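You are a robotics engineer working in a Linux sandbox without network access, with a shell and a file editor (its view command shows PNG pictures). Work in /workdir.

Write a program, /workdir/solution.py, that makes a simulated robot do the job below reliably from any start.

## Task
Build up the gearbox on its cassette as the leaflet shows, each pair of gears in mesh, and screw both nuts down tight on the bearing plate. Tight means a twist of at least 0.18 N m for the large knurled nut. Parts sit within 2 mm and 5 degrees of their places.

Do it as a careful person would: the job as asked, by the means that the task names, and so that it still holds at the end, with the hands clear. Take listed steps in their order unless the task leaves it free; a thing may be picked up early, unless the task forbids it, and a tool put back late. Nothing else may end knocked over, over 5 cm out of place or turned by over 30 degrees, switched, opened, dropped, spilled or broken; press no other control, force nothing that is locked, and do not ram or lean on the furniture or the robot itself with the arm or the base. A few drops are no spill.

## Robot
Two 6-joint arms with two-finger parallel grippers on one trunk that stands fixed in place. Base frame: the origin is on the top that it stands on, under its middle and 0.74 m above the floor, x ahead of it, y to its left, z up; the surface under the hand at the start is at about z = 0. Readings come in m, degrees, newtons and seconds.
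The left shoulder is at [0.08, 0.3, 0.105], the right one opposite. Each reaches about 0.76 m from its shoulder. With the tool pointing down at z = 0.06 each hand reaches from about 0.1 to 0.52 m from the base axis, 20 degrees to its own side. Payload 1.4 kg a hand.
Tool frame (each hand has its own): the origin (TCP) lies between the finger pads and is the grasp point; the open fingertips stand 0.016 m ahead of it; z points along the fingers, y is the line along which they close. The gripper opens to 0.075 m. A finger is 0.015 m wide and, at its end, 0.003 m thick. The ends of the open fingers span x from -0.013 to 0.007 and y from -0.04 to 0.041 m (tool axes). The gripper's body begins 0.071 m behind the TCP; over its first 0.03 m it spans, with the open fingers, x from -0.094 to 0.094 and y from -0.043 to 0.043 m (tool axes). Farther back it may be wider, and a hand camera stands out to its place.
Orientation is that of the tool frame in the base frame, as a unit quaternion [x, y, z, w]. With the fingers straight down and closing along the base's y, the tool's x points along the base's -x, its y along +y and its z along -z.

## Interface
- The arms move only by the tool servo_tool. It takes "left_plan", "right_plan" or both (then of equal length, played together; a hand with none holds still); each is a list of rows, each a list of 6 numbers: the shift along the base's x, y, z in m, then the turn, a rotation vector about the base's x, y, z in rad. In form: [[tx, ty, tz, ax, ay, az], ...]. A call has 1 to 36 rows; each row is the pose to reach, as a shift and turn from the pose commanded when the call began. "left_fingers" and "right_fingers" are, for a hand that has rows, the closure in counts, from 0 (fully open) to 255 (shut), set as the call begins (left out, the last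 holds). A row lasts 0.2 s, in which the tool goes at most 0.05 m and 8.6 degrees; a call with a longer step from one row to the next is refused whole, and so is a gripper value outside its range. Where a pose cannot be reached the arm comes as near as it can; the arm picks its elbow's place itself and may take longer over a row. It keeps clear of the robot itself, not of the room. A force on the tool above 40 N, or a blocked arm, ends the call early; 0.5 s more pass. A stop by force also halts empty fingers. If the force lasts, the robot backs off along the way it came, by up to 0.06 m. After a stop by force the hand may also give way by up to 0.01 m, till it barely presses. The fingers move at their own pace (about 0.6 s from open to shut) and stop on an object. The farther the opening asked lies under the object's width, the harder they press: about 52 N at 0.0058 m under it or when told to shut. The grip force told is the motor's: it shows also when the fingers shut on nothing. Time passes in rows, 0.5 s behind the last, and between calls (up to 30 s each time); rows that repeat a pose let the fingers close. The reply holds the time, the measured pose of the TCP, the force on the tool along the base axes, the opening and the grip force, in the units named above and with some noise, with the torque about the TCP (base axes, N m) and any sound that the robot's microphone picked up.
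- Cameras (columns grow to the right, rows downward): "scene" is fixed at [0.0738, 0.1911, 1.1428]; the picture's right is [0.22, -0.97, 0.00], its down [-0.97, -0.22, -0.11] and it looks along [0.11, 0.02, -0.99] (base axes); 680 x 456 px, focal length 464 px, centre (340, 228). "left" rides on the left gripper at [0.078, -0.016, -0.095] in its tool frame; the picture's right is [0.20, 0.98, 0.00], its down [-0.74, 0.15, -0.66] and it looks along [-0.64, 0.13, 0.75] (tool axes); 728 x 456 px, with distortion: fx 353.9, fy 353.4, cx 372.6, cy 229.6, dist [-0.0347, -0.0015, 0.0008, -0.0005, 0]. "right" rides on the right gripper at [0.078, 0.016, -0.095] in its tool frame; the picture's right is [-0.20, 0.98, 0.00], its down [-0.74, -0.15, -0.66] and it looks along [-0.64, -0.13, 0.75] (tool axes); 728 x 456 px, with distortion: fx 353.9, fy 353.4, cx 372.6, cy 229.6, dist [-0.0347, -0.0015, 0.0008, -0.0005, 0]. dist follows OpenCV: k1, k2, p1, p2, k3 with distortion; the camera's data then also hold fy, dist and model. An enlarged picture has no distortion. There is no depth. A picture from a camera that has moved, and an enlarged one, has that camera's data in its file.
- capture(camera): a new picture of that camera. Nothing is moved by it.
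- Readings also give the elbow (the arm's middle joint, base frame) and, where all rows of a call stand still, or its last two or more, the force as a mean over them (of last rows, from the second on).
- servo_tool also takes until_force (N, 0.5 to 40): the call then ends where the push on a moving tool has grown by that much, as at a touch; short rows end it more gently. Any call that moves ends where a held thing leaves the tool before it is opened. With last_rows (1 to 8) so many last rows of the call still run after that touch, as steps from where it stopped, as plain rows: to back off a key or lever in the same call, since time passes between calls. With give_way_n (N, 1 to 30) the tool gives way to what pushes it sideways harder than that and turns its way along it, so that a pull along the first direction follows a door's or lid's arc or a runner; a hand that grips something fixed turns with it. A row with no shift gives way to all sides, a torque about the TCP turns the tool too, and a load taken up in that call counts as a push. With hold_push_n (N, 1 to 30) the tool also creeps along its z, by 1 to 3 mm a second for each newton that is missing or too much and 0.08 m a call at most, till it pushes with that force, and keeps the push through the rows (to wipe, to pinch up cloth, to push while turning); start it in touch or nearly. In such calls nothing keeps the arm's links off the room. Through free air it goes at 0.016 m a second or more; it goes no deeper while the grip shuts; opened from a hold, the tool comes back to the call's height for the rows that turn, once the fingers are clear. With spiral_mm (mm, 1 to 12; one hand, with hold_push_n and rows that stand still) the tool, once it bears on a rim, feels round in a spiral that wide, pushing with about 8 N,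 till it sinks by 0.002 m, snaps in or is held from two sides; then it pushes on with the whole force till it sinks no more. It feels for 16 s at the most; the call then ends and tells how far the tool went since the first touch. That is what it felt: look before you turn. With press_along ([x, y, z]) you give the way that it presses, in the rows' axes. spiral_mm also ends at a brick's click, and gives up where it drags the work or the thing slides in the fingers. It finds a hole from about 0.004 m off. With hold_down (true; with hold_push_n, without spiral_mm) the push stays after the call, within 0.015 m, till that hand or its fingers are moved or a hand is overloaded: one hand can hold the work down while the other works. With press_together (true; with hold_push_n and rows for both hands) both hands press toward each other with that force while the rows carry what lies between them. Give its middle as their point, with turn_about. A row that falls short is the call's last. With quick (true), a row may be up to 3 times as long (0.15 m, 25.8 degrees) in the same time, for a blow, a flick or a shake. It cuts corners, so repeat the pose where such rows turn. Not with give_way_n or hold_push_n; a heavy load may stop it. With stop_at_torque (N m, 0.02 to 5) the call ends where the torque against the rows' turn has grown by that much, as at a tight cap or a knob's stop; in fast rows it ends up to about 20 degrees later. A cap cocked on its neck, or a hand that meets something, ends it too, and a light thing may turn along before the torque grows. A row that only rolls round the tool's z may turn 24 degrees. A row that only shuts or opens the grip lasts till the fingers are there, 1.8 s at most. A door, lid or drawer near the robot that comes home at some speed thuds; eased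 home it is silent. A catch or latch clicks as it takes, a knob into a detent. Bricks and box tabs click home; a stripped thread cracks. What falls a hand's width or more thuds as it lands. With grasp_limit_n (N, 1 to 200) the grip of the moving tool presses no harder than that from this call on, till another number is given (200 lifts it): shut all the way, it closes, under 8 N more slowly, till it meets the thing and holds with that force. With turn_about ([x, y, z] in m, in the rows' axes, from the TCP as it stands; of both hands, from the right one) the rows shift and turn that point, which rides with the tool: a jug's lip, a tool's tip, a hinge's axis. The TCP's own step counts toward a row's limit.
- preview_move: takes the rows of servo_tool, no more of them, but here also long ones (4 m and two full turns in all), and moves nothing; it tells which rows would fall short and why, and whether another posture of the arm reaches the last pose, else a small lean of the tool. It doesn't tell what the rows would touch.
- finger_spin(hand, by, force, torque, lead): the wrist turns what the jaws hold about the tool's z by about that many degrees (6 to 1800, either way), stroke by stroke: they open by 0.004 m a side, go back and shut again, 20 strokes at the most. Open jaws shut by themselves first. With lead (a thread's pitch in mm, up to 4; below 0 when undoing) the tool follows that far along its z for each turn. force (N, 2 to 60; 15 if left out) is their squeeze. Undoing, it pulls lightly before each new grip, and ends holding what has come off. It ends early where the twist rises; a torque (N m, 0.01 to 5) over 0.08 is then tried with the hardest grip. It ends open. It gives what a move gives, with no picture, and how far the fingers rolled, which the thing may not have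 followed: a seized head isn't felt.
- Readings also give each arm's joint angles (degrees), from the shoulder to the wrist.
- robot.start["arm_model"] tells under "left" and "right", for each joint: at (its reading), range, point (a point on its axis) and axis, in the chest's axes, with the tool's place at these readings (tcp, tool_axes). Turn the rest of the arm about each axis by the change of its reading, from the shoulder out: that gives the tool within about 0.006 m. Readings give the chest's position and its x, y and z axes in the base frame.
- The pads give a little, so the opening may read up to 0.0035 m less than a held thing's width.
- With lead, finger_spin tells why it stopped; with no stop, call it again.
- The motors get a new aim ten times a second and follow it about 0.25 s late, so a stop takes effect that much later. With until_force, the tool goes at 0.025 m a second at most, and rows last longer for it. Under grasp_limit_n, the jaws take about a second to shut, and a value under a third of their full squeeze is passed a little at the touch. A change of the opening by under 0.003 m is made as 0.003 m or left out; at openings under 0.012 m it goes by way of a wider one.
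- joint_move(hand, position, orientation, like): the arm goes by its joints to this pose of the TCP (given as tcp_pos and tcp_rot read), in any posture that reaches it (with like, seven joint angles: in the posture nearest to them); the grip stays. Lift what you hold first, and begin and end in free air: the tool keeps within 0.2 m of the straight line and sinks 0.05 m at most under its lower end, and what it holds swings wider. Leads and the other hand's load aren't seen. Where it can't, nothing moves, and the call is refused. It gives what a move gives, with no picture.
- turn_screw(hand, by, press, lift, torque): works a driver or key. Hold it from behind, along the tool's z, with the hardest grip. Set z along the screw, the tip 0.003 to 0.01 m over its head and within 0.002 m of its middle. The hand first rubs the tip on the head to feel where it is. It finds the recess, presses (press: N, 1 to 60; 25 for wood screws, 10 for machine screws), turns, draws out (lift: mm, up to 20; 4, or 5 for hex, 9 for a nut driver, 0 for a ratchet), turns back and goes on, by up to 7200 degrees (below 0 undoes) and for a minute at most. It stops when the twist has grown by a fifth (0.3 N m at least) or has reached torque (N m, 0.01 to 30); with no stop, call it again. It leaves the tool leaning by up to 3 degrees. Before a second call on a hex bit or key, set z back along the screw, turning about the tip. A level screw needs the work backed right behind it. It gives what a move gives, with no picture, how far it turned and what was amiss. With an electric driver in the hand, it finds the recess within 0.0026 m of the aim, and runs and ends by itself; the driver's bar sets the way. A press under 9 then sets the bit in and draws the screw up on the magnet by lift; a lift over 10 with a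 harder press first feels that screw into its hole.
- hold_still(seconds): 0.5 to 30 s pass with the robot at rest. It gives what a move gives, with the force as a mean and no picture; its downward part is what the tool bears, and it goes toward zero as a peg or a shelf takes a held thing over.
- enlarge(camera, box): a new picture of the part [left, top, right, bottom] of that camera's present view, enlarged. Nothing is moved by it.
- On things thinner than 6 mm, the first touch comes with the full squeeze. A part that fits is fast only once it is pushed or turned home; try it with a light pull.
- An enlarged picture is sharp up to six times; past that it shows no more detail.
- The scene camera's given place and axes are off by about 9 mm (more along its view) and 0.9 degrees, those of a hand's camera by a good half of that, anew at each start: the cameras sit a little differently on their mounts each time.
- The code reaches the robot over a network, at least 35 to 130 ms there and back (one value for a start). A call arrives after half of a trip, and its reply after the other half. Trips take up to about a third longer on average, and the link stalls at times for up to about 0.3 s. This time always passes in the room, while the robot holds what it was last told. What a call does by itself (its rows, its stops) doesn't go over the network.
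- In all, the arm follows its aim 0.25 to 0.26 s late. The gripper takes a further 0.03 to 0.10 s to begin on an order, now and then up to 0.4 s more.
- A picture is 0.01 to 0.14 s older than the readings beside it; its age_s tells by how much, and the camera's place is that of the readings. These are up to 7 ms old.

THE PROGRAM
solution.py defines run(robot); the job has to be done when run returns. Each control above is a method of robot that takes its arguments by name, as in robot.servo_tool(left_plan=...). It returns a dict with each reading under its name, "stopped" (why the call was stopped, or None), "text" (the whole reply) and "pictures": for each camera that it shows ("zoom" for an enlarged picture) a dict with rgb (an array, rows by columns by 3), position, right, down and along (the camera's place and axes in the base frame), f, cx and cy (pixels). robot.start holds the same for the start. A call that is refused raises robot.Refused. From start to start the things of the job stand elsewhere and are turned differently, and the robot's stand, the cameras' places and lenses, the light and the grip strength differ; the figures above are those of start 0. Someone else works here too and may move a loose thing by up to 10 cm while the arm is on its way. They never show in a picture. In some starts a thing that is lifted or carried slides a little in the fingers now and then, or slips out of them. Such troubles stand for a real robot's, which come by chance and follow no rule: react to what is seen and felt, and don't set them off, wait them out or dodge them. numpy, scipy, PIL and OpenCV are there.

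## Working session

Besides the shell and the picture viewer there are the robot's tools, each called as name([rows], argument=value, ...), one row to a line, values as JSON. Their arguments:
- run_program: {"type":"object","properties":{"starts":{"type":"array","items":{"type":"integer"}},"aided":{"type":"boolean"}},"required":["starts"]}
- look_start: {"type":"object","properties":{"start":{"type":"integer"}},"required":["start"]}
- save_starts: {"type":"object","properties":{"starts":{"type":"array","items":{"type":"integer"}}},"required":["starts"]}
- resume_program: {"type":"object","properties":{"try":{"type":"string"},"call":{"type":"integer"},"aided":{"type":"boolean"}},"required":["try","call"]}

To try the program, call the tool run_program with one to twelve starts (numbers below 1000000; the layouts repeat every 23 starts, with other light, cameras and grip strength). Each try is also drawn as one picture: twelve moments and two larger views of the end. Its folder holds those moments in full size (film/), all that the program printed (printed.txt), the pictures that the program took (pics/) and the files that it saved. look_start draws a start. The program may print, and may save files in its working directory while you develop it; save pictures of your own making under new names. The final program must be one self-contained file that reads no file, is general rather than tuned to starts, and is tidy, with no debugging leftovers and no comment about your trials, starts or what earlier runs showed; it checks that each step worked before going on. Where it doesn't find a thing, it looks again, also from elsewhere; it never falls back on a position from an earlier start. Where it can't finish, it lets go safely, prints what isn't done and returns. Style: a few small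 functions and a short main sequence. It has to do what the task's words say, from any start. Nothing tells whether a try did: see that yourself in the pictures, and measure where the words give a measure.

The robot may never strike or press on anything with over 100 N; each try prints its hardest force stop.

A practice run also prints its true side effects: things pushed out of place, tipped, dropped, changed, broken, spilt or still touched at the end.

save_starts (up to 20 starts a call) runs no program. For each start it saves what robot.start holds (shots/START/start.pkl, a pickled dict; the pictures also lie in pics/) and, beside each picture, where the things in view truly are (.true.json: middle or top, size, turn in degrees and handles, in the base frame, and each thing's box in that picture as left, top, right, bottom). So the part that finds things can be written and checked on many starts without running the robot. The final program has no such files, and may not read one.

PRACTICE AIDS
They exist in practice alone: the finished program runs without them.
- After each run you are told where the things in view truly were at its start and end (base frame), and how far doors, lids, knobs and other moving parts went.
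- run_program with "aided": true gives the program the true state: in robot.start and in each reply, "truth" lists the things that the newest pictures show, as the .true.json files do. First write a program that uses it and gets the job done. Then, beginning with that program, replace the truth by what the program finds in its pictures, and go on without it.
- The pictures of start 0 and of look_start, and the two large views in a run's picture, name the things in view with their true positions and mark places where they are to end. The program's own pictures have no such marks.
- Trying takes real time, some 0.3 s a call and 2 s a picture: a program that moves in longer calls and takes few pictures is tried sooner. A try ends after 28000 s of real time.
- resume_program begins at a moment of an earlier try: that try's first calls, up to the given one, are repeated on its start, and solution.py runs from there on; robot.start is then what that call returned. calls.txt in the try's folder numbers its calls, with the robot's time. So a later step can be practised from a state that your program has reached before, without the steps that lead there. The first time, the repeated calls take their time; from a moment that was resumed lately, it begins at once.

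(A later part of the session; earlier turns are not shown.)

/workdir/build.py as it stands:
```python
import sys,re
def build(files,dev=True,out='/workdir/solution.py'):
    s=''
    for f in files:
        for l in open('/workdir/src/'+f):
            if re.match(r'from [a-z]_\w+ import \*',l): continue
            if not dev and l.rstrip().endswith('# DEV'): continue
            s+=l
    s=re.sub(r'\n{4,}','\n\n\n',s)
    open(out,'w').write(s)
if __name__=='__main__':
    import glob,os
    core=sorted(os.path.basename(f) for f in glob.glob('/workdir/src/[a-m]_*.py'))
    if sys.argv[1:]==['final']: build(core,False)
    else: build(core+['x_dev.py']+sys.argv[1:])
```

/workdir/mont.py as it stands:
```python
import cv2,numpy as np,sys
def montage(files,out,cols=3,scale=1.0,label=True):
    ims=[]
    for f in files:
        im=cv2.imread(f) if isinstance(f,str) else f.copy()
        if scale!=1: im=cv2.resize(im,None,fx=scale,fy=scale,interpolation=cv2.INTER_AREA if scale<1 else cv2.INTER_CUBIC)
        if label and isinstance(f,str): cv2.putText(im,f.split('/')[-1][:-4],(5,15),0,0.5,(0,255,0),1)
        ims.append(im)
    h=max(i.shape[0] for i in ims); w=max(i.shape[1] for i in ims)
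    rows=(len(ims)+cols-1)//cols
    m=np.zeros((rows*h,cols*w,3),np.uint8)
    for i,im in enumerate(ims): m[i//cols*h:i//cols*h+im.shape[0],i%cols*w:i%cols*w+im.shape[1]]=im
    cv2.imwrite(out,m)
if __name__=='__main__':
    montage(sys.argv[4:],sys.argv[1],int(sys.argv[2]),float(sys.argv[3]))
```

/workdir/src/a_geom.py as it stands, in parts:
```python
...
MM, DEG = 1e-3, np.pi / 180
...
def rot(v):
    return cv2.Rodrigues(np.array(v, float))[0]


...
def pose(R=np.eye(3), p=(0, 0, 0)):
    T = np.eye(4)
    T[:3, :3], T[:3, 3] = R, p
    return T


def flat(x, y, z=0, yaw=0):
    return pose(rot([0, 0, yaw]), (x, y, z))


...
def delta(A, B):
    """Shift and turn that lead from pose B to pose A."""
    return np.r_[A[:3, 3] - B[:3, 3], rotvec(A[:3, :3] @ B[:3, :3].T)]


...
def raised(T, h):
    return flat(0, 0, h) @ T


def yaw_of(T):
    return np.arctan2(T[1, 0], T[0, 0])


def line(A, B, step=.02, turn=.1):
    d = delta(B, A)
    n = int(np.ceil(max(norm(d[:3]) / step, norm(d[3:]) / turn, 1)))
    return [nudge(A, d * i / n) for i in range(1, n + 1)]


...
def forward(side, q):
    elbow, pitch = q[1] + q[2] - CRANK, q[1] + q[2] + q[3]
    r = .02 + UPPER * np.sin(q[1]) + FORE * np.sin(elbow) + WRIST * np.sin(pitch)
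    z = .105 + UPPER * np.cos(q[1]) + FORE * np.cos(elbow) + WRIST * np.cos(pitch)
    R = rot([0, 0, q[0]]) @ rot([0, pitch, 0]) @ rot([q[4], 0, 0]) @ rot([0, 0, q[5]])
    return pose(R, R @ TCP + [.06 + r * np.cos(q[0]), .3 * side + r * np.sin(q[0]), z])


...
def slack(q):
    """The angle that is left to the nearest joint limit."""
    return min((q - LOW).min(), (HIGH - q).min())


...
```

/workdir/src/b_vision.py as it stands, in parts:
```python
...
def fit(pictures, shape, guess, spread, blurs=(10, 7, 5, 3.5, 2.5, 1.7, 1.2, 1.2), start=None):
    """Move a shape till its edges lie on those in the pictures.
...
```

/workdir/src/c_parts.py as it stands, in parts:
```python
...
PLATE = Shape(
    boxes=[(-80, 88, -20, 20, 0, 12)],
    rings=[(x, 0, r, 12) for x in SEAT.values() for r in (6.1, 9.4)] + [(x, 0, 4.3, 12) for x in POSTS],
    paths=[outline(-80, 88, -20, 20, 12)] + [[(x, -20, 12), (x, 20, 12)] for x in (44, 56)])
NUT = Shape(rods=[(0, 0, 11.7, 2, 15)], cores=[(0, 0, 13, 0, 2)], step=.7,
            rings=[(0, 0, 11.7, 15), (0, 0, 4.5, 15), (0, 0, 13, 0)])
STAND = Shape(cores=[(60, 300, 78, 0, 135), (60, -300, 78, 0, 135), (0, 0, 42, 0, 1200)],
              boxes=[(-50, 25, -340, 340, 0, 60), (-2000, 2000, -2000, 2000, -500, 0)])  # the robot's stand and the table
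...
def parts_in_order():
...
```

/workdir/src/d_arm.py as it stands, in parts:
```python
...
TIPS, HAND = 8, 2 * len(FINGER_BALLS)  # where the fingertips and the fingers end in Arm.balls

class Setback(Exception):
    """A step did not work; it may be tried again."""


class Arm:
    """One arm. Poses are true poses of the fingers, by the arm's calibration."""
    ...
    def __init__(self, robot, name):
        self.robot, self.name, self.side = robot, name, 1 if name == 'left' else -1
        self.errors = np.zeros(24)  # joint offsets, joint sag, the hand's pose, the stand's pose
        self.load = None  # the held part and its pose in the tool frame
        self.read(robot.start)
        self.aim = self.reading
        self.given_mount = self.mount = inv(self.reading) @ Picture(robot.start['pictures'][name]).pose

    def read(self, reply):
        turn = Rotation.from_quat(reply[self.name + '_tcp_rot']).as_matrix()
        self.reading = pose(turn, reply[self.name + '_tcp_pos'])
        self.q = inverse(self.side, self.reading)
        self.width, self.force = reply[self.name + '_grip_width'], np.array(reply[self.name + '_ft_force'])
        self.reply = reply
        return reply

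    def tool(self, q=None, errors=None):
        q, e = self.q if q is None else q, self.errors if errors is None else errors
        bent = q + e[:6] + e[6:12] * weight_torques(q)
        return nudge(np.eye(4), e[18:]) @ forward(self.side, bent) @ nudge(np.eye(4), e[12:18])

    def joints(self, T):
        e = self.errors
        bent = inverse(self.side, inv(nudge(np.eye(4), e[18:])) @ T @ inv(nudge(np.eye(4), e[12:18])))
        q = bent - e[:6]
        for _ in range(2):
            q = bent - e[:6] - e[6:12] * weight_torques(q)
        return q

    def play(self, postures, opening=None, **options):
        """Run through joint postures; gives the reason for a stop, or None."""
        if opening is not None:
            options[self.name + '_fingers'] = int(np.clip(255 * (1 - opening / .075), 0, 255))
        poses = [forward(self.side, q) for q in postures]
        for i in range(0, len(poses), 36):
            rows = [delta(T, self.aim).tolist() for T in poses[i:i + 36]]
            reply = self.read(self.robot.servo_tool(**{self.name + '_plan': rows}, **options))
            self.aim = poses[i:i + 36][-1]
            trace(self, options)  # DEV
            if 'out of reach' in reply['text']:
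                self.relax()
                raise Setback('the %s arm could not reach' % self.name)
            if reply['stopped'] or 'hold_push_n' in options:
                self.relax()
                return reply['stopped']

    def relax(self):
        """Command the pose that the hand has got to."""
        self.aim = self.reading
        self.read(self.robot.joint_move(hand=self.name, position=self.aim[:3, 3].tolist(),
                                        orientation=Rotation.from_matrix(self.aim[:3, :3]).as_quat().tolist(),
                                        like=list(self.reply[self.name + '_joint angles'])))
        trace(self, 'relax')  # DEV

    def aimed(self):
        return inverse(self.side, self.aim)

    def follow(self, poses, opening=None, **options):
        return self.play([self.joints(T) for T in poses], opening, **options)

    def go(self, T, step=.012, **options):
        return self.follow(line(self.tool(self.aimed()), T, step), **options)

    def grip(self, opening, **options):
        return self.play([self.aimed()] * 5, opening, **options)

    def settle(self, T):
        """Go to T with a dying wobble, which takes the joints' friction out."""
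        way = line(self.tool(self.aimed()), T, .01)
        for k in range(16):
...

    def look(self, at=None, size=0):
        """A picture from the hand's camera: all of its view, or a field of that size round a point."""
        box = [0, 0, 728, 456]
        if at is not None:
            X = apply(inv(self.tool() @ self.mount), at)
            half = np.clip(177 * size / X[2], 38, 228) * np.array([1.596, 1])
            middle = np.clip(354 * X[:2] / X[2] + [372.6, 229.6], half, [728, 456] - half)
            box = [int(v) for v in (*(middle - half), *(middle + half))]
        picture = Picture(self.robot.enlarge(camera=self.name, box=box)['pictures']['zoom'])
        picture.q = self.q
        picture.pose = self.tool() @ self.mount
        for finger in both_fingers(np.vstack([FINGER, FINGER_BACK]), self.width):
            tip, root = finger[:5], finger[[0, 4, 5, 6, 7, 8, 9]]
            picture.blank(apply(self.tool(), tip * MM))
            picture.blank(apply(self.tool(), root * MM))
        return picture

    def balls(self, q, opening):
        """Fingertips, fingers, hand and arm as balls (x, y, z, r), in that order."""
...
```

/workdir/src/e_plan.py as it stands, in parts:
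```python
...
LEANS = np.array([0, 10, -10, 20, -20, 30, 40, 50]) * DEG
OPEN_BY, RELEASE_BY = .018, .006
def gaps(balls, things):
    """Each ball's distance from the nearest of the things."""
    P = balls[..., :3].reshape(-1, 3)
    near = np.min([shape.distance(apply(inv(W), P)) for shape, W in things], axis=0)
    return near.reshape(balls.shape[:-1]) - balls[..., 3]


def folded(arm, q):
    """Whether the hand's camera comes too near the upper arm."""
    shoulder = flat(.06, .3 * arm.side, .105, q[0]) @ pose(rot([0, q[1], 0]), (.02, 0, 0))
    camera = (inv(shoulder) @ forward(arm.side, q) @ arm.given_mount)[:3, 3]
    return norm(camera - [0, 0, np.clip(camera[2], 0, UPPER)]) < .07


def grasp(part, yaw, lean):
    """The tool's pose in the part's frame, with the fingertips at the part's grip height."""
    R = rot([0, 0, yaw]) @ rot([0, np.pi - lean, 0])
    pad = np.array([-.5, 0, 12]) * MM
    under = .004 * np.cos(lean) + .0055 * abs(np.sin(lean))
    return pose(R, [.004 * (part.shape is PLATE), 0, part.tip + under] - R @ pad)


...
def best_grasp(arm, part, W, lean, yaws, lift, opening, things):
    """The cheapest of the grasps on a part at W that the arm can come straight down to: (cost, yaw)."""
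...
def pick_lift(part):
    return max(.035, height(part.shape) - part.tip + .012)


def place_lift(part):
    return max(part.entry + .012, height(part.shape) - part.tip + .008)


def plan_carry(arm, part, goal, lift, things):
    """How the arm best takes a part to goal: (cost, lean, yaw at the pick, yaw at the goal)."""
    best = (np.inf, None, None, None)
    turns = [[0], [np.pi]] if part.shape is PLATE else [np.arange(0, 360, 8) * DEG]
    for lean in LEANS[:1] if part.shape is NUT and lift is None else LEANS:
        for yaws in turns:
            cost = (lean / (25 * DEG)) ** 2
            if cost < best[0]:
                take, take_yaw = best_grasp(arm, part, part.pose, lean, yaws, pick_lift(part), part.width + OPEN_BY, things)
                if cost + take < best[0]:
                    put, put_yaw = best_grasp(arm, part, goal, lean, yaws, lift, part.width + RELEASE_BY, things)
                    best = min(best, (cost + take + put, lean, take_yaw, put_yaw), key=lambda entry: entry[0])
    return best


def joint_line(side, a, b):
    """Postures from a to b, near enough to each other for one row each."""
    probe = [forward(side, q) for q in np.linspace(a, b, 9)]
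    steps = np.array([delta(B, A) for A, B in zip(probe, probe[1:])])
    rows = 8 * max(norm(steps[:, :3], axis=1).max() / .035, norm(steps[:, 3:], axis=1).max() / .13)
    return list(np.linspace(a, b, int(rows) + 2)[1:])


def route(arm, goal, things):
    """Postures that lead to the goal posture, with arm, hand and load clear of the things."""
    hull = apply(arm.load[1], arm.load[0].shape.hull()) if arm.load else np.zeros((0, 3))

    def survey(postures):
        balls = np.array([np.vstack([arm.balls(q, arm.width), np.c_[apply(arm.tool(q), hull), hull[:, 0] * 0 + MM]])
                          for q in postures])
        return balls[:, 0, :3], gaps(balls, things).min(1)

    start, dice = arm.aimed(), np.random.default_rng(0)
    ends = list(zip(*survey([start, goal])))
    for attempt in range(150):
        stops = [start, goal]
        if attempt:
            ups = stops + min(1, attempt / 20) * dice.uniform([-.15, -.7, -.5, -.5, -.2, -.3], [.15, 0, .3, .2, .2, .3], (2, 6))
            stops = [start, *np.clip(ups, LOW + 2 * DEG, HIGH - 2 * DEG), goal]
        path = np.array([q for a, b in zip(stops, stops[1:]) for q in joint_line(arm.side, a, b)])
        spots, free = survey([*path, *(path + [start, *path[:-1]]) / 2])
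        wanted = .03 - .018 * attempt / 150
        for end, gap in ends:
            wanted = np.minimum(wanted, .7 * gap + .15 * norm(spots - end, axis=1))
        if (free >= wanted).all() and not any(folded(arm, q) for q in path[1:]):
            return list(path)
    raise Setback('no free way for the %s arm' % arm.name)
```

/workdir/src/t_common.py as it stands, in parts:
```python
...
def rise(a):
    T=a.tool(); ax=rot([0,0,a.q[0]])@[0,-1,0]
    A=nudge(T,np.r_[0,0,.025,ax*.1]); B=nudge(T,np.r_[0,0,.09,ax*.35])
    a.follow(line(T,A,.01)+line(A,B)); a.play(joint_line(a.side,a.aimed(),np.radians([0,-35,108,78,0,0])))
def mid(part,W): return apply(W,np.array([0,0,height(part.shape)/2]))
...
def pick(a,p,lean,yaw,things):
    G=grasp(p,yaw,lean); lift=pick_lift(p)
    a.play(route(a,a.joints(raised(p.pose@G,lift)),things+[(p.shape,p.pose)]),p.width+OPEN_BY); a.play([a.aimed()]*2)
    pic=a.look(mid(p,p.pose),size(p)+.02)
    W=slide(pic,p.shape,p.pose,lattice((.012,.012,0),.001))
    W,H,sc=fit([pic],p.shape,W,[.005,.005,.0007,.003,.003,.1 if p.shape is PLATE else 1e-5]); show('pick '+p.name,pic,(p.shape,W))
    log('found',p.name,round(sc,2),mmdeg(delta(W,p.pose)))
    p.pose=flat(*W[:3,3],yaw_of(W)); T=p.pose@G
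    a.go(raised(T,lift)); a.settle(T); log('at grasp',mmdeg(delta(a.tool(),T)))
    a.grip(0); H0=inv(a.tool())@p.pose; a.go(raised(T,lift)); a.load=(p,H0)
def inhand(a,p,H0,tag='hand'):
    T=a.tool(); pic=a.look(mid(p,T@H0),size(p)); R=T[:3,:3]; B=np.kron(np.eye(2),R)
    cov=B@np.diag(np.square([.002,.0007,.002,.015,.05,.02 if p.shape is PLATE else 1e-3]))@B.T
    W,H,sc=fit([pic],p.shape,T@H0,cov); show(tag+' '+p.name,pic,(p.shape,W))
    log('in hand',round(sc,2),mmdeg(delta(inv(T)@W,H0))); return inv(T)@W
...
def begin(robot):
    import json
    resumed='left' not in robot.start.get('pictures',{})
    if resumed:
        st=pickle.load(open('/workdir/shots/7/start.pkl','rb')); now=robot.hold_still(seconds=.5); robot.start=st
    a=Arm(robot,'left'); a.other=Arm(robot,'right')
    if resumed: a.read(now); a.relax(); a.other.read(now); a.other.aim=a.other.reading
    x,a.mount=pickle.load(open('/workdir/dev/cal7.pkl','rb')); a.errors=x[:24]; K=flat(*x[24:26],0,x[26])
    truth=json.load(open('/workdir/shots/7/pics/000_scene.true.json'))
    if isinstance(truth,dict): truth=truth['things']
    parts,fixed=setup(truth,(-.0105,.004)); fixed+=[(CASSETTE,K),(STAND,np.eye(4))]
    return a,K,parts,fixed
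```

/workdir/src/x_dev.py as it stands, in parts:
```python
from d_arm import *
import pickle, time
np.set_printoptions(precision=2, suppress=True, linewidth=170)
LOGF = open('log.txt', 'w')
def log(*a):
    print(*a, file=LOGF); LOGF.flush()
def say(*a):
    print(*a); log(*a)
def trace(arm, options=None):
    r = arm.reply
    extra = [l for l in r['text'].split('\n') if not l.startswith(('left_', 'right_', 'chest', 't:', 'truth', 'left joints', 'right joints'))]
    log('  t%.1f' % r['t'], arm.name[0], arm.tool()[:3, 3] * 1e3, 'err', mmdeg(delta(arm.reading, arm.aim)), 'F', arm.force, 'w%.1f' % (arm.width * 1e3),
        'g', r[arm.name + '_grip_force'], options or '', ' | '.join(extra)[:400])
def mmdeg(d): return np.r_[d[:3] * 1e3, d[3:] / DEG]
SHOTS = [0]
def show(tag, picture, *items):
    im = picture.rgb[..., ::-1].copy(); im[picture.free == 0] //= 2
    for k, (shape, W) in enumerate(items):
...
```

View /workdir/view/a.png

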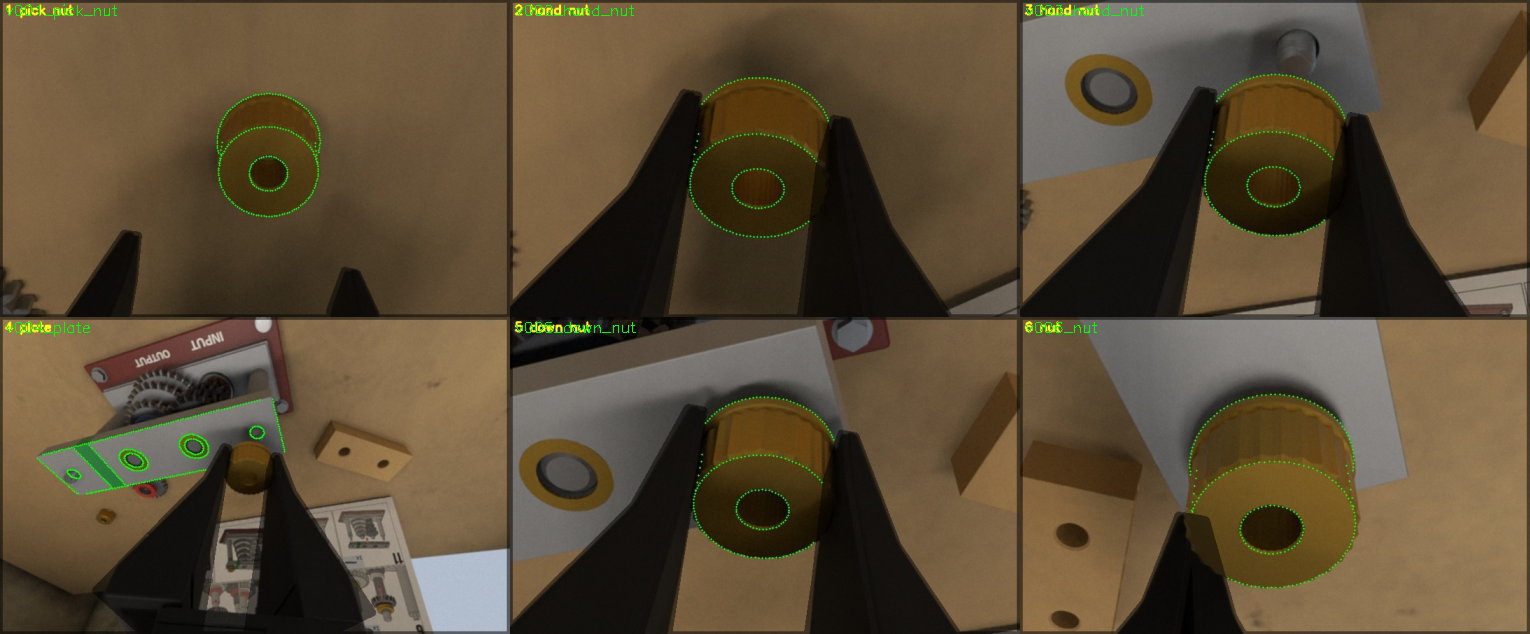

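```bash
cd /workdir
cat > src/t_5.py <<'E'
def run(robot):
    a,K,parts,fixed=begin(robot); rise(a); rng=np.random.default_rng(1); things=fixed+[(o.shape,o.pose) for o in parts]
    edge=np.array([[-.2]*6,[.2]*6])*DEG; trim=np.zeros(6); I=np.arange(6); TOL=.06*DEG
    def run_rows(qs):
        nonlocal trim
        rows=[]; prev=a.q
        for q in qs:
            d=q-prev; mv=abs(d)>TOL; trim=np.where(mv,edge[(d>0)*1,I],trim); prev=np.where(mv,q,prev); rows.append(q+trim)
        a.play(rows); return rows[-1]
    def settle(q,n=4):
        for k in range(n):
            before=a.q; s=(q>before)*1; mv=abs(q-before)>TOL
            cmd=run_rows([q]*2); edge[s[mv],I[mv]]=(cmd-a.q)[mv]
            log('   it',k,mmdeg(delta(a.tool(),a.tool(q))),(a.q-q)/DEG,trim/DEG)
    n=0
    while n<9:
        hi=n%2==0
        p=[.3,.11+rng.uniform(-.07,.07),.16] if hi else [rng.uniform(.2,.45),rng.uniform(-.1,.45),.09]
        T=pose(rot([0,0,rng.uniform(0,6.28)])@rot([0,np.pi-rng.choice([0,10,20,30])*DEG,0]),p); T=raised(T,.04); q=a.joints(T); T2=raised(T,-.035)
        if min(slack(q),slack(a.joints(T2)))<.06 or folded(a,q) or gaps(a.balls(a.joints(T2),.04),things).min()<.01: continue
        n+=1; log('=====',q/DEG); run_rows(route(a,q,things)+[q]); log('arrive',mmdeg(delta(a.tool(),T)))
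        settle(q)
        way=[a.joints(t) for t in line(T,T2,.008)]; cmd=run_rows(way); log('down',mmdeg(delta(a.tool(),T2)),(a.q-way[-1])/DEG)
        settle(way[-1],3); log('edge',edge/DEG)
E
python3 build.py t_common.py t_5.py
```

```text
(no output)
```

run_program(starts=[7], aided=true)

```text
start 7: the program crashed; ended at 26 s after 21 calls; force stops 0; side effects: none; picture: runs/021_start7/film.png
truly, at the start (base frame, m): ball bearing middle [0.213, 0.077, 0.005], turned -178.0 degrees; ball bearing middle [0.187, 0.273, 0.005], turned -10.0 degrees; input shaft middle [0.269, 0.276, 0.054], turned -60.0 degrees; output shaft middle [0.419, 0.247, 0.059], turned -123.0 degrees; white banded output gear middle [0.193, 0.166, 0.01], turned 27.0 degrees; yellow banded output gear middle [0.335, -0.134, 0.01], turned -174.0 degrees; yellow banded input gear middle [0.406, 0.164, 0.01], turned 168.0 degrees; red banded output gear middle [0.421, -0.025, 0.01], turned -127.0 degrees; red banded input gear middle [0.456, 0.461, 0.01], turned 146.0 degrees; blue banded output gear middle [0.321, -0.266, 0.01], turned 167.0 degrees; blue banded input gear middle [0.254, 0.491, 0.01], turned 2.0 degrees; bearing plate middle [0.214, -0.015, 0.006], turned 171.0 degrees; large knurled nut middle [0.436, 0.091, 0.008], turned -129.0 degrees; large knurled nut middle [0.469, -0.136, 0.008], turned 156.0 degrees; shaft block middle [0.434, 0.27, 0.012], turned -123.0 degrees; gearbox leaflet middle [0.631, 0.108, 0.133], turned -90.0 degrees
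truly, at the end (base frame, m): ball bearing middle [0.213, 0.077, 0.005], turned -178.0 degrees; input shaft middle [0.269, 0.276, 0.054], turned -60.0 degrees; output shaft middle [0.419, 0.247, 0.059], turned -123.0 degrees; yellow banded output gear middle [0.335, -0.134, 0.01], turned -174.0 degrees; yellow banded input gear middle [0.406, 0.164, 0.01], turned 168.0 degrees; red banded output gear middle [0.421, -0.025, 0.01], turned -127.0 degrees; red banded input gear middle [0.456, 0.461, 0.01], turned 146.0 degrees; blue banded output gear middle [0.321, -0.266, 0.01], turned 167.0 degrees; blue banded input gear middle [0.254, 0.491, 0.01], turned 2.0 degrees; bearing plate middle [0.214, -0.015, 0.006], turned 171.0 degrees; large knurled nut middle [0.436, 0.091, 0.008], turned -129.0 degrees; large knurled nut middle [0.469, -0.136, 0.008], turned 156.0 degrees; shaft block middle [0.434, 0.27, 0.012], turned -123.0 degrees; gearbox leaflet middle [0.631, 0.108, 0.133], turned -90.0 degrees
Traceback (most recent call last):
  File "solution.py", line 671, in run
    n+=1; log('=====',q/DEG); run_rows(route(a,q,things)+[q]); log('arrive',mmdeg(delta(a.tool(),T)))
                              ~~~~~~~~^^^^^^^^^^^^^^^^^^^^^^^
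  File "solution.py", line 659, in run_rows
    a.play(rows); return rows[-1]
    ~~~~~~^^^^^^
  File "solution.py", line 407, in play
    reply = self.read(self.robot.servo_tool(**{self.name + '_plan': rows}, **options))
                      ~~~~~~~~~~~~~~~~~~~~~^^^^^^^^^^^^^^^^^^^^^^^^^^^^^^^^^^^^^^^^^^
Refused: row 11 steps farther than a row can; nothing moved
```

```bash
cd /workdir/runs/021_start7 && grep -v "^  t" log.txt | cut -c1-200
```

```text
===== [-40.18  12.9   71.36  84.15   6.01  20.64]
arrive [ 0.59  1.4   0.03 -0.07 -0.4   0.32]
   it 0 [ 0.59  1.4   0.03 -0.07 -0.4   0.32] [ 0.16 -0.46  0.57 -0.47 -0.23 -0.13] [-0.2  0.2 -0.2  0.2  0.2  0.2]
   it 1 [-0.82 -0.42  0.38  0.01  0.33 -0.09] [-0.04  0.21 -0.36  0.41  0.21  0.01] [-0.36  0.66 -0.77  0.67  0.43  0.33]
   it 2 [ 0.36 -0.71  0.13 -0.06 -0.01 -0.06] [-0.04  0.13 -0.2   0.01  0.04  0.02] [-0.36 -0.2   0.2  -0.2  -0.2   0.33]
   it 3 [-0.32 -0.2  -1.31  0.21  0.22 -0.07] [-0.08  0.17  0.1   0.03 -0.02  0.  ] [-0.36 -0.33  0.4  -0.2  -0.2   0.33]
down [0.17 0.57 0.23 0.3  0.38 0.08] [ 0.11  0.42 -0.55  0.62  0.02  0.03]
   it 0 [-0.61 -0.19 -0.42  0.19  0.17  0.09] [-0.11  0.15 -0.08  0.17 -0.06 -0.19] [-0.31 -0.5   0.3  -0.21 -0.2  -0.2 ]
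   it 1 [ 0.15  0.5  -0.46 -0.06  0.19 -0.23] [0.16 0.03 0.07 0.03 0.23 0.36] [ 0.2  -0.65  0.37 -0.38  0.22  0.32]
   it 2 [ 0.17 -0.69  0.09 -0.18 -0.02 -0.22] [-0.02  0.01 -0.04 -0.09  0.15  0.18] [-0.21 -0.65 -0.41 -0.38 -0.24 -0.2 ]
edge [[-0.19 -0.68 -0.37 -0.41 -0.4  -0.38]
 [ 0.04  0.44  0.31  0.26 -0.01 -0.04]]
===== [-56.85  18.6   80.88  77.9    2.5   32.21]
arrive [ 0.31 -1.04  1.14 -0.17 -0.55  0.57]
   it 0 [-0.85  0.44 -0.25  0.23  0.03  0.4 ] [-0.08  0.04  0.04  0.13 -0.1  -0.48] [ 0.04  0.44  0.31  0.26 -0.01 -0.04]
   it 1 [-0.05  0.34 -0.55  0.23 -0.12 -0.  ] [-0.09  0.04  0.11 -0.02 -0.23 -0.08] [ 0.12  0.44  0.31 -0.41  0.1   0.44]
   it 2 [-0.06  0.05 -0.58  0.08  0.05 -0.24] [-0.03  0.04  0.1  -0.04 -0.    0.21] [ 0.21  0.44 -0.37 -0.41  0.33  0.53]
   it 3 [ 0.04  0.05 -0.58  0.08  0.05 -0.24] [-0.02  0.05  0.08 -0.04  0.    0.23] [ 0.21  0.44 -0.47 -0.41  0.33 -0.38]
down [-3.13  0.7   2.13  0.23  0.67  0.25] [-0.13  0.   -0.44  1.    0.44 -0.37]
   it 0 [-2.63  1.38  2.08  0.39  0.68  0.09] [-0.06  0.05 -0.47  1.12  0.36 -0.13] [ 0.24  0.4   0.27 -0.39 -0.4   0.31]
   it 1 [-2.73  1.4   1.55  0.23  0.51  0.09] [-0.09 -0.17 -0.08  0.73  0.31 -0.17] [ 0.24  0.4   0.73 -1.51 -0.76  0.44]
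   it 2 [-2.53  1.51  1.55  0.23  0.35  0.08] [-0.12 -0.24  0.02  0.62  0.17 -0.2 ] [ 0.29  0.4   0.82 -2.24 -1.06  0.62]
edge [[-0.19 -0.68 -0.55 -2.85 -1.24 -0.6 ]
 [ 0.41  0.64  0.8   0.13  0.33  0.81]]
===== [-35.     9.29  75.85  82.84   1.31  -6.03]
```

```bash
cd /workdir/runs/021_start7 && tail -22 log.txt | cut -c1-220; python3 ../../mont.py ../../view/a.png 2 0.8 $(ls film/*.png | tail -2); ls film
```

```text
===== [-56.85  18.6   80.88  77.9    2.5   32.21]
  t17.1 l [251.17  43.23 131.14] err [-0.25 -0.6   4.99 -0.45 -0.69  0.5 ] F [-1.2  0.1 -0.3] w74.9 g 0.1  
arrive [ 0.31 -1.04  1.14 -0.17 -0.55  0.57]
  t18.1 l [250.01  44.71 129.75] err [ 0.1  -1.47  3.15 -0.61 -0.49  0.32] F [-0.1  0.9  0.2] w74.9 g 0.1  
   it 0 [-0.85  0.44 -0.25  0.23  0.03  0.4 ] [-0.08  0.04  0.04  0.13 -0.1  -0.48] [ 0.04  0.44  0.31  0.26 -0.01 -0.04]
  t19.0 l [250.81  44.62 129.45] err [-1.16  0.69  3.22  0.01 -0.35  0.33] F [-1.2  0.7  0.2] w74.9 g 0.1  
   it 1 [-0.05  0.34 -0.55  0.23 -0.12 -0.  ] [-0.09  0.04  0.11 -0.02 -0.23 -0.08] [ 0.12  0.44  0.31 -0.41  0.1   0.44]
  t20.0 l [250.81  44.33 129.42] err [-2.53  2.7   0.61  0.54 -0.01  0.09] F [-1.5  2.  -0.4] w74.9 g 0.0  
   it 2 [-0.06  0.05 -0.58  0.08  0.05 -0.24] [-0.03  0.04  0.1  -0.04 -0.    0.21] [ 0.21  0.44 -0.37 -0.41  0.33  0.53]
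  t20.9 l [250.9   44.33 129.42] err [-1.94  3.03  0.22  0.61 -0.02 -0.81] F [-0.8  1.8  0.2] w74.9 g 0.0  
   it 3 [ 0.04  0.05 -0.58  0.08  0.05 -0.24] [-0.02  0.05  0.08 -0.04  0.    0.23] [ 0.21  0.44 -0.47 -0.41  0.33 -0.38]
  t22.5 l [247.74  44.97  97.13] err [-1.24  2.22  5.55  0.17  0.24 -0.18] F [-0.2 -4.   5.4] w74.9 g 0.1  
down [-3.13  0.7   2.13  0.23  0.67  0.25] [-0.13  0.   -0.44  1.    0.44 -0.37]
  t23.5 l [248.23  45.65  97.08] err [-5.2   0.31  5.26 -0.05  0.89  0.12] F [-3.   0.5  2.3] w74.9 g 0.0  
   it 0 [-2.63  1.38  2.08  0.39  0.68  0.09] [-0.06  0.05 -0.47  1.12  0.36 -0.13] [ 0.24  0.4   0.27 -0.39 -0.4   0.31]
  t24.4 l [248.13  45.68  96.55] err [-7.69  1.89  6.99  0.14  1.39  0.24] F [-1.5 -1.2  5. ] w74.6 g 0.1  
   it 1 [-2.73  1.4   1.55  0.23  0.51  0.09] [-0.09 -0.17 -0.08  0.73  0.31 -0.17] [ 0.24  0.4   0.73 -1.51 -0.76  0.44]
  t25.4 l [248.33  45.78  96.55] err [-10.12   3.55   7.51   0.51   1.85   0.33] F [-3.  -1.5  5. ] w74.6 g 0.0  
   it 2 [-2.53  1.51  1.55  0.23  0.35  0.08] [-0.12 -0.24  0.02  0.62  0.17 -0.2 ] [ 0.29  0.4   0.82 -2.24 -1.06  0.62]
edge [[-0.19 -0.68 -0.55 -2.85 -1.24 -0.6 ]
 [ 0.41  0.64  0.8   0.13  0.33  0.81]]
===== [-35.     9.29  75.85  82.84   1.31  -6.03]
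00_0s.png
01_0s.png
02_7s.png
03_7s.png
04_12s.png
05_12s.png
06_17s.png
07_17s.png
08_23s.png
09_23s.png
10_26s.png
11_26s.png
```

```bash
cd /workdir && python3 - <<'E'
s=open('src/d_arm.py').read()
a=s.index("    def play(self"); b=s.index("    def look(self")
s=s[:a]+'''    def play(self, postures, opening=None, **options):
        """Run through joint postures, each joint led by its friction; gives the reason for a stop, or None."""
        if opening is not None:
            options[self.name + '_fingers'] = int(np.clip(255 * (1 - opening / .075), 0, 255))
        poses = []
        for q in postures:
            moving = abs(q - self.goal) > STILL
            self.lead = np.where(moving, np.where(q > self.goal, *self.drag), self.lead)
            self.goal = np.where(moving, q, self.goal)
            poses.append(forward(self.side, self.goal + self.lead))
        for i in range(0, len(poses), 36):
            rows = [delta(T, self.aim).tolist() for T in poses[i:i + 36]]
            reply = self.read(self.robot.servo_tool(**{self.name + '_plan': rows}, **options))
            self.aim = poses[i:i + 36][-1]
            trace(self, options)  # DEV
            if 'out of reach' in reply['text']:
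                self.relax()
                raise Setback('the %s arm could not reach' % self.name)
            if reply['stopped'] or 'hold_push_n' in options:
                self.relax()
                return reply['stopped']

    def relax(self):
        """Command the pose that the hand has got to."""
        self.aim, self.goal, self.lead = self.reading, self.q, np.zeros(6)
        self.read(self.robot.joint_move(hand=self.name, position=self.aim[:3, 3].tolist(),
                                        orientation=Rotation.from_matrix(self.aim[:3, :3]).as_quat().tolist(),
                                        like=list(self.reply[self.name + '_joint angles'])))
        trace(self, 'relax')  # DEV

    def follow(self, poses, opening=None, **options):
        return self.play([self.joints(T) for T in poses], opening, **options)

    def go(self, T, step=.012, **options):
        return self.follow(line(self.tool(self.goal), T, step), **options)

    def wait(self, rows=2, opening=None):
        return self.play([self.goal] * rows, opening)

    def correct(self, T):
        """Move to T from where the joints truly are, and learn from where they stop how far they drag."""
        q, self.goal = self.joints(T), self.q
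        rising, falling = q > self.q + STILL, q < self.q - STILL
        way = [self.joints(step) for step in line(self.tool(), T, .006)]
        if self.play(way + [q]):
            raise Setback('the %s hand met something' % self.name)
        self.drag = np.where([rising, falling], (self.goal + self.lead - self.q).clip(-MOST_DRAG, MOST_DRAG), self.drag)
        return delta(self.tool(), T)

    def settle(self, T, heights=(.006, .003)):
        """Come down to T in small steps till the hand is truly there."""
        for h in heights:
            self.correct(raised(T, h))
        for _ in range(4):
            miss = self.correct(T)
            log('   miss', mmdeg(miss))  # DEV
            if norm(miss[:2]) < .0006 and abs(miss[2]) < .0008 and norm(miss[3:]) < .5 * DEG:
                break
        return miss

'''+s[b:]
s=s.replace("        self.aim = self.reading\n        self.given","        self.aim, self.goal, self.lead = self.reading, self.q, np.zeros(6)\n        self.drag = np.outer([1, -1], [.25, .5, .38, .33, .3, .35]) * DEG  # how far each joint trails, rising and falling\n        self.given")
s=s.replace("\n\n\nclass Setback","\nSTILL, MOST_DRAG = .05 * DEG, 1.3 * DEG\n\n\nclass Setback")
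open('src/d_arm.py','w').write(s)
s=open('src/e_plan.py').read()
s=s.replace("arm.aimed()","arm.goal").replace("/ .035,","/ .032,").replace("/ .13)","/ .115)")
s=s.replace("for lean in LEANS[:1] if part.shape is NUT and lift is None else LEANS:","for lean in LEANS:")
s=s.replace('''def joint_line(''','''def plan_stroke(arm, nut, W, things):
    """The widest clockwise stroke that the arm can give a nut at W: (cost, lean, first yaw, angle)."""
    best = (np.inf, None, None, None)
    for lean in LEANS:
        postures = [arm.joints(W @ grasp(nut, yaw, lean)) for yaw in np.arange(60) * 6 * DEG]
        good = [slack(q) > 4 * DEG and not folded(arm, q) and gaps(arm.balls(q, .04), things)[TIPS:].min() > .003
                for q in postures]
        for first in range(60):
            steps = next((n for n in range(26) if not good[first - n]), 26) - 1
            if steps > 5:
                rolls = postures[first][5] + postures[first - steps][5]
                cost = 25 / steps + (lean / (40 * DEG)) ** 2 + .02 * abs(rolls)
                best = min(best, (cost, lean, first * 6 * DEG, steps * 6 * DEG), key=lambda entry: entry[0])
    return best


def joint_line(''')
open('src/e_plan.py','w').write(s)
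s=open('src/t_common.py').read()
s=s.replace("a.aimed()","a.goal").replace("a.go(raised(T,lift)); a.settle(T); log('at grasp'","a.go(raised(T,lift)); a.settle(T,(.01,.004)); log('at grasp'").replace("a.grip(0)","a.wait(5,0)").replace("a.other.aim=a.other.reading","a.other.relax()")
open('src/t_common.py','w').write(s)
E
cat > dev/p2.py <<'E'
import sys; sys.path[:0]=['../src','..']
from e_plan import *
import pickle,time
st=pickle.load(open('../shots/7/start.pkl','rb'))
class R: start=st
a=Arm(R,'left'); nut=parts_in_order()[-1]
for r in (.2,.25,.3,.34,.37,.4,.43,.46,.5):
    W=flat(.06+r*.7,.3-r*.714,.12); t=time.time()
    c,l,y,s=plan_stroke(a,nut,W,[(STAND,np.eye(4))]); print(r,round(c,2),round(l/DEG),round(y/DEG),round(s/DEG),np.round(a.joints(W@grasp(nut,y,l))/DEG),np.round(a.joints(W@grasp(nut,y-s,l))/DEG),round(time.time()-t,2))
E
cd dev && python3 p2.py
```

```text
0.2 1.0 0 30 150 [-34. -12. 112.  80.  -0. -64.] [-57. -12. 112.  80.   0.  63.] 0.14
0.25 1.0 0 30 150 [-36.  -2. 103.  79.  -0. -66.] [-55.  -2. 103.  79.   0.  65.] 0.15
0.3 1.0 0 30 150 [-38.   9.  91.  80.  -0. -68.] [-53.   9.  91.  80.   0.  67.] 0.14
0.34 1.06 10 30 150 [-44.  15.  83.  79. -10. -73.] [-47.  15.  83.  79.  10.  72.] 0.12
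0.37 1.06 10 30 150 [-44.  22.  73.  82. -10. -74.] [-47.  22.  73.  82.  10.  72.] 0.11
0.4 1.25 20 30 150 [-48.  28.  65.  83. -20. -78.] [-43.  27.  66.  82.  19.  76.] 0.11
0.43 1.44 20 18 126 [-48.  33.  56.  82. -18. -65.] [-43.  33.  57.  81.  18.  63.] 0.09
0.46 1.72 20 6 102 [-48.  41.  44.  83. -16. -52.] [-44.  41.  45.  82.  16.  51.] 0.1
0.5 2.03 30 6 102 [-50.  47.  36.  80. -25. -53.] [-41.  46.  38.  78.  24.  51.] 0.07
```

```bash
cd /workdir && cat > src/t_4.py <<'E'
def run(robot):
    a,K,parts,fixed=begin(robot); done=[]; FIRST=12
    for p in parts[:FIRST]: p.pose=K@p.place; done.append((p.shape,p.pose))
    for p in parts[FIRST:13]:
        log('=====',p.name)
        things=fixed+[(o.shape,o.pose) for o in parts if o is not p]; lift=place_lift(p)
        c,lean,y1,ang=plan_stroke(a,p,K@p.place,things); log('stroke',c,lean/DEG,y1/DEG,ang/DEG)
        c,y0=best_grasp(a,p,p.pose,lean,np.arange(0,360,8)*DEG,pick_lift(p),p.width+OPEN_BY,things)
        pick(a,p,lean,y0,things)
        H=inhand(a,p,a.load[1]@flat(0,0,0,y0-y1)); a.load=(p,H)
        a.play(route(a,a.joints(raised(K@p.place@inv(H),p.entry+.012)),things)); a.wait()
        if a.width<p.width-.005: return
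        H=inhand(a,p,H); a.load=(p,H)
        pic=a.look(); pic.screens=[(p.shape,a.tool()@H)]; P0=K@parts[11].place
        P,_,sc=fit([pic],PLATE,P0,[.002,.002,.002,.004,.004,.004],(5,3.5,2.5,1.7,1.2,1.2)); show('plate',pic,(PLATE,P)); log('plate',sc,mmdeg(delta(P,P0)))
        G=P@inv(parts[11].place)@p.place; T=G@inv(H); a.settle(raised(T,p.entry+.001)); log('above',mmdeg(delta(a.tool(),T)))
        why=a.go(raised(T,p.entry-.004),step=.002); log('down',why,mmdeg(delta(a.tool(),T)))
        H=inhand(a,p,H,'down'); a.load=None; h=.0065
        for k in range(16):
            arc=[raised(G,h-.002)@flat(0,0,0,-t)@inv(H) for t in np.linspace(0,ang,26)]
            t0=a.reply['left_torque']; why=a.follow(arc[1:],stop_at_torque=.25); log('stroke',k,why,t0,a.reply['left_torque'],mmdeg(delta(a.tool(),arc[-1])))
            pic=a.look(mid(p,G),.05); pic.screens=[(PLATE,P)]; W,_,sc=fit([pic],NUT,raised(G,h),[.001,.001,.003,.01,.01,1e-5]); show('nut',pic,(NUT,W)); log('nut',sc,mmdeg(delta(W,G)))
            h=delta(W,G)[2]
            if why and h<.002: break
            H=inv(grasp(p,y1,lean)); turned=yaw_of(inv(G)@a.tool()@H)%(2*np.pi)-2*np.pi; turned=0 if turned<-5.5 else turned
            a.wait(3,p.width+.014)
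            a.follow([raised(G,h+.001)@flat(0,0,0,t)@inv(H) for t in np.linspace(turned,0,int(-turned/.105)+2)[1:]]); log('back',mmdeg(delta(a.tool(),raised(G,h+.001)@inv(H))))
            a.wait(4,0)
E
python3 build.py t_common.py t_4.py
```

```text
(no output)
```

resume_program(try="019_start7", call=255, aided=true)

```text
start 7: the program ran to its end; ended at 609 s after 91 calls; force stops 0; side effects: gear nut is still touched; picture: runs/022_start7/film.png
truly, at the start (base frame, m): ball bearing middle [0.213, 0.077, 0.005], turned -178.0 degrees; ball bearing middle [0.187, 0.273, 0.005], turned -10.0 degrees; input shaft middle [0.269, 0.276, 0.054], turned -60.0 degrees; output shaft middle [0.419, 0.247, 0.059], turned -123.0 degrees; white banded output gear middle [0.193, 0.166, 0.01], turned 27.0 degrees; yellow banded output gear middle [0.335, -0.134, 0.01], turned -174.0 degrees; yellow banded input gear middle [0.406, 0.164, 0.01], turned 168.0 degrees; red banded output gear middle [0.421, -0.025, 0.01], turned -127.0 degrees; red banded input gear middle [0.456, 0.461, 0.01], turned 146.0 degrees; blue banded output gear middle [0.321, -0.266, 0.01], turned 167.0 degrees; blue banded input gear middle [0.254, 0.491, 0.01], turned 2.0 degrees; bearing plate middle [0.214, -0.015, 0.006], turned 171.0 degrees; large knurled nut middle [0.436, 0.091, 0.008], turned -129.0 degrees; large knurled nut middle [0.469, -0.136, 0.008], turned 156.0 degrees; shaft block middle [0.434, 0.27, 0.012], turned -123.0 degrees; gearbox leaflet middle [0.631, 0.108, 0.133], turned -90.0 degrees
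truly, at the end (base frame, m): ball bearing middle [0.312, 0.131, 0.023], turned -154.0 degrees; input shaft middle [0.312, 0.131, 0.063], turned -93.0 degrees; output shaft middle [0.312, 0.085, 0.063], turned -152.0 degrees; white banded output gear middle [0.312, 0.085, 0.04], turned -23.0 degrees; yellow banded output gear middle [0.312, 0.085, 0.059], turned 180.0 degrees; red banded output gear middle [0.421, -0.023, 0.01], turned -132.0 degrees; blue banded output gear middle [0.312, 0.085, 0.078], turned -170.0 degrees; blue banded input gear middle [0.312, 0.131, 0.097], turned -75.0 degrees; bearing plate middle [0.312, 0.104, 0.113], turned -90.0 degrees; large knurled nut middle [0.312, 0.174, 0.126], turned -146.0 degrees; large knurled nut middle [0.469, -0.136, 0.008], turned 156.0 degrees; shaft block middle [0.433, 0.27, 0.012], turned -124.0 degrees; gearbox leaflet middle [0.631, 0.108, 0.133], turned -90.0 degrees; blue relay middle [0.294, 0.558, 0.022], turned -90.0 degrees; black relay middle [0.234, 0.558, 0.022], turned -90.0 degrees; relay holder middle [0.264, 0.588, 0.007], turned -90.0 degrees
```

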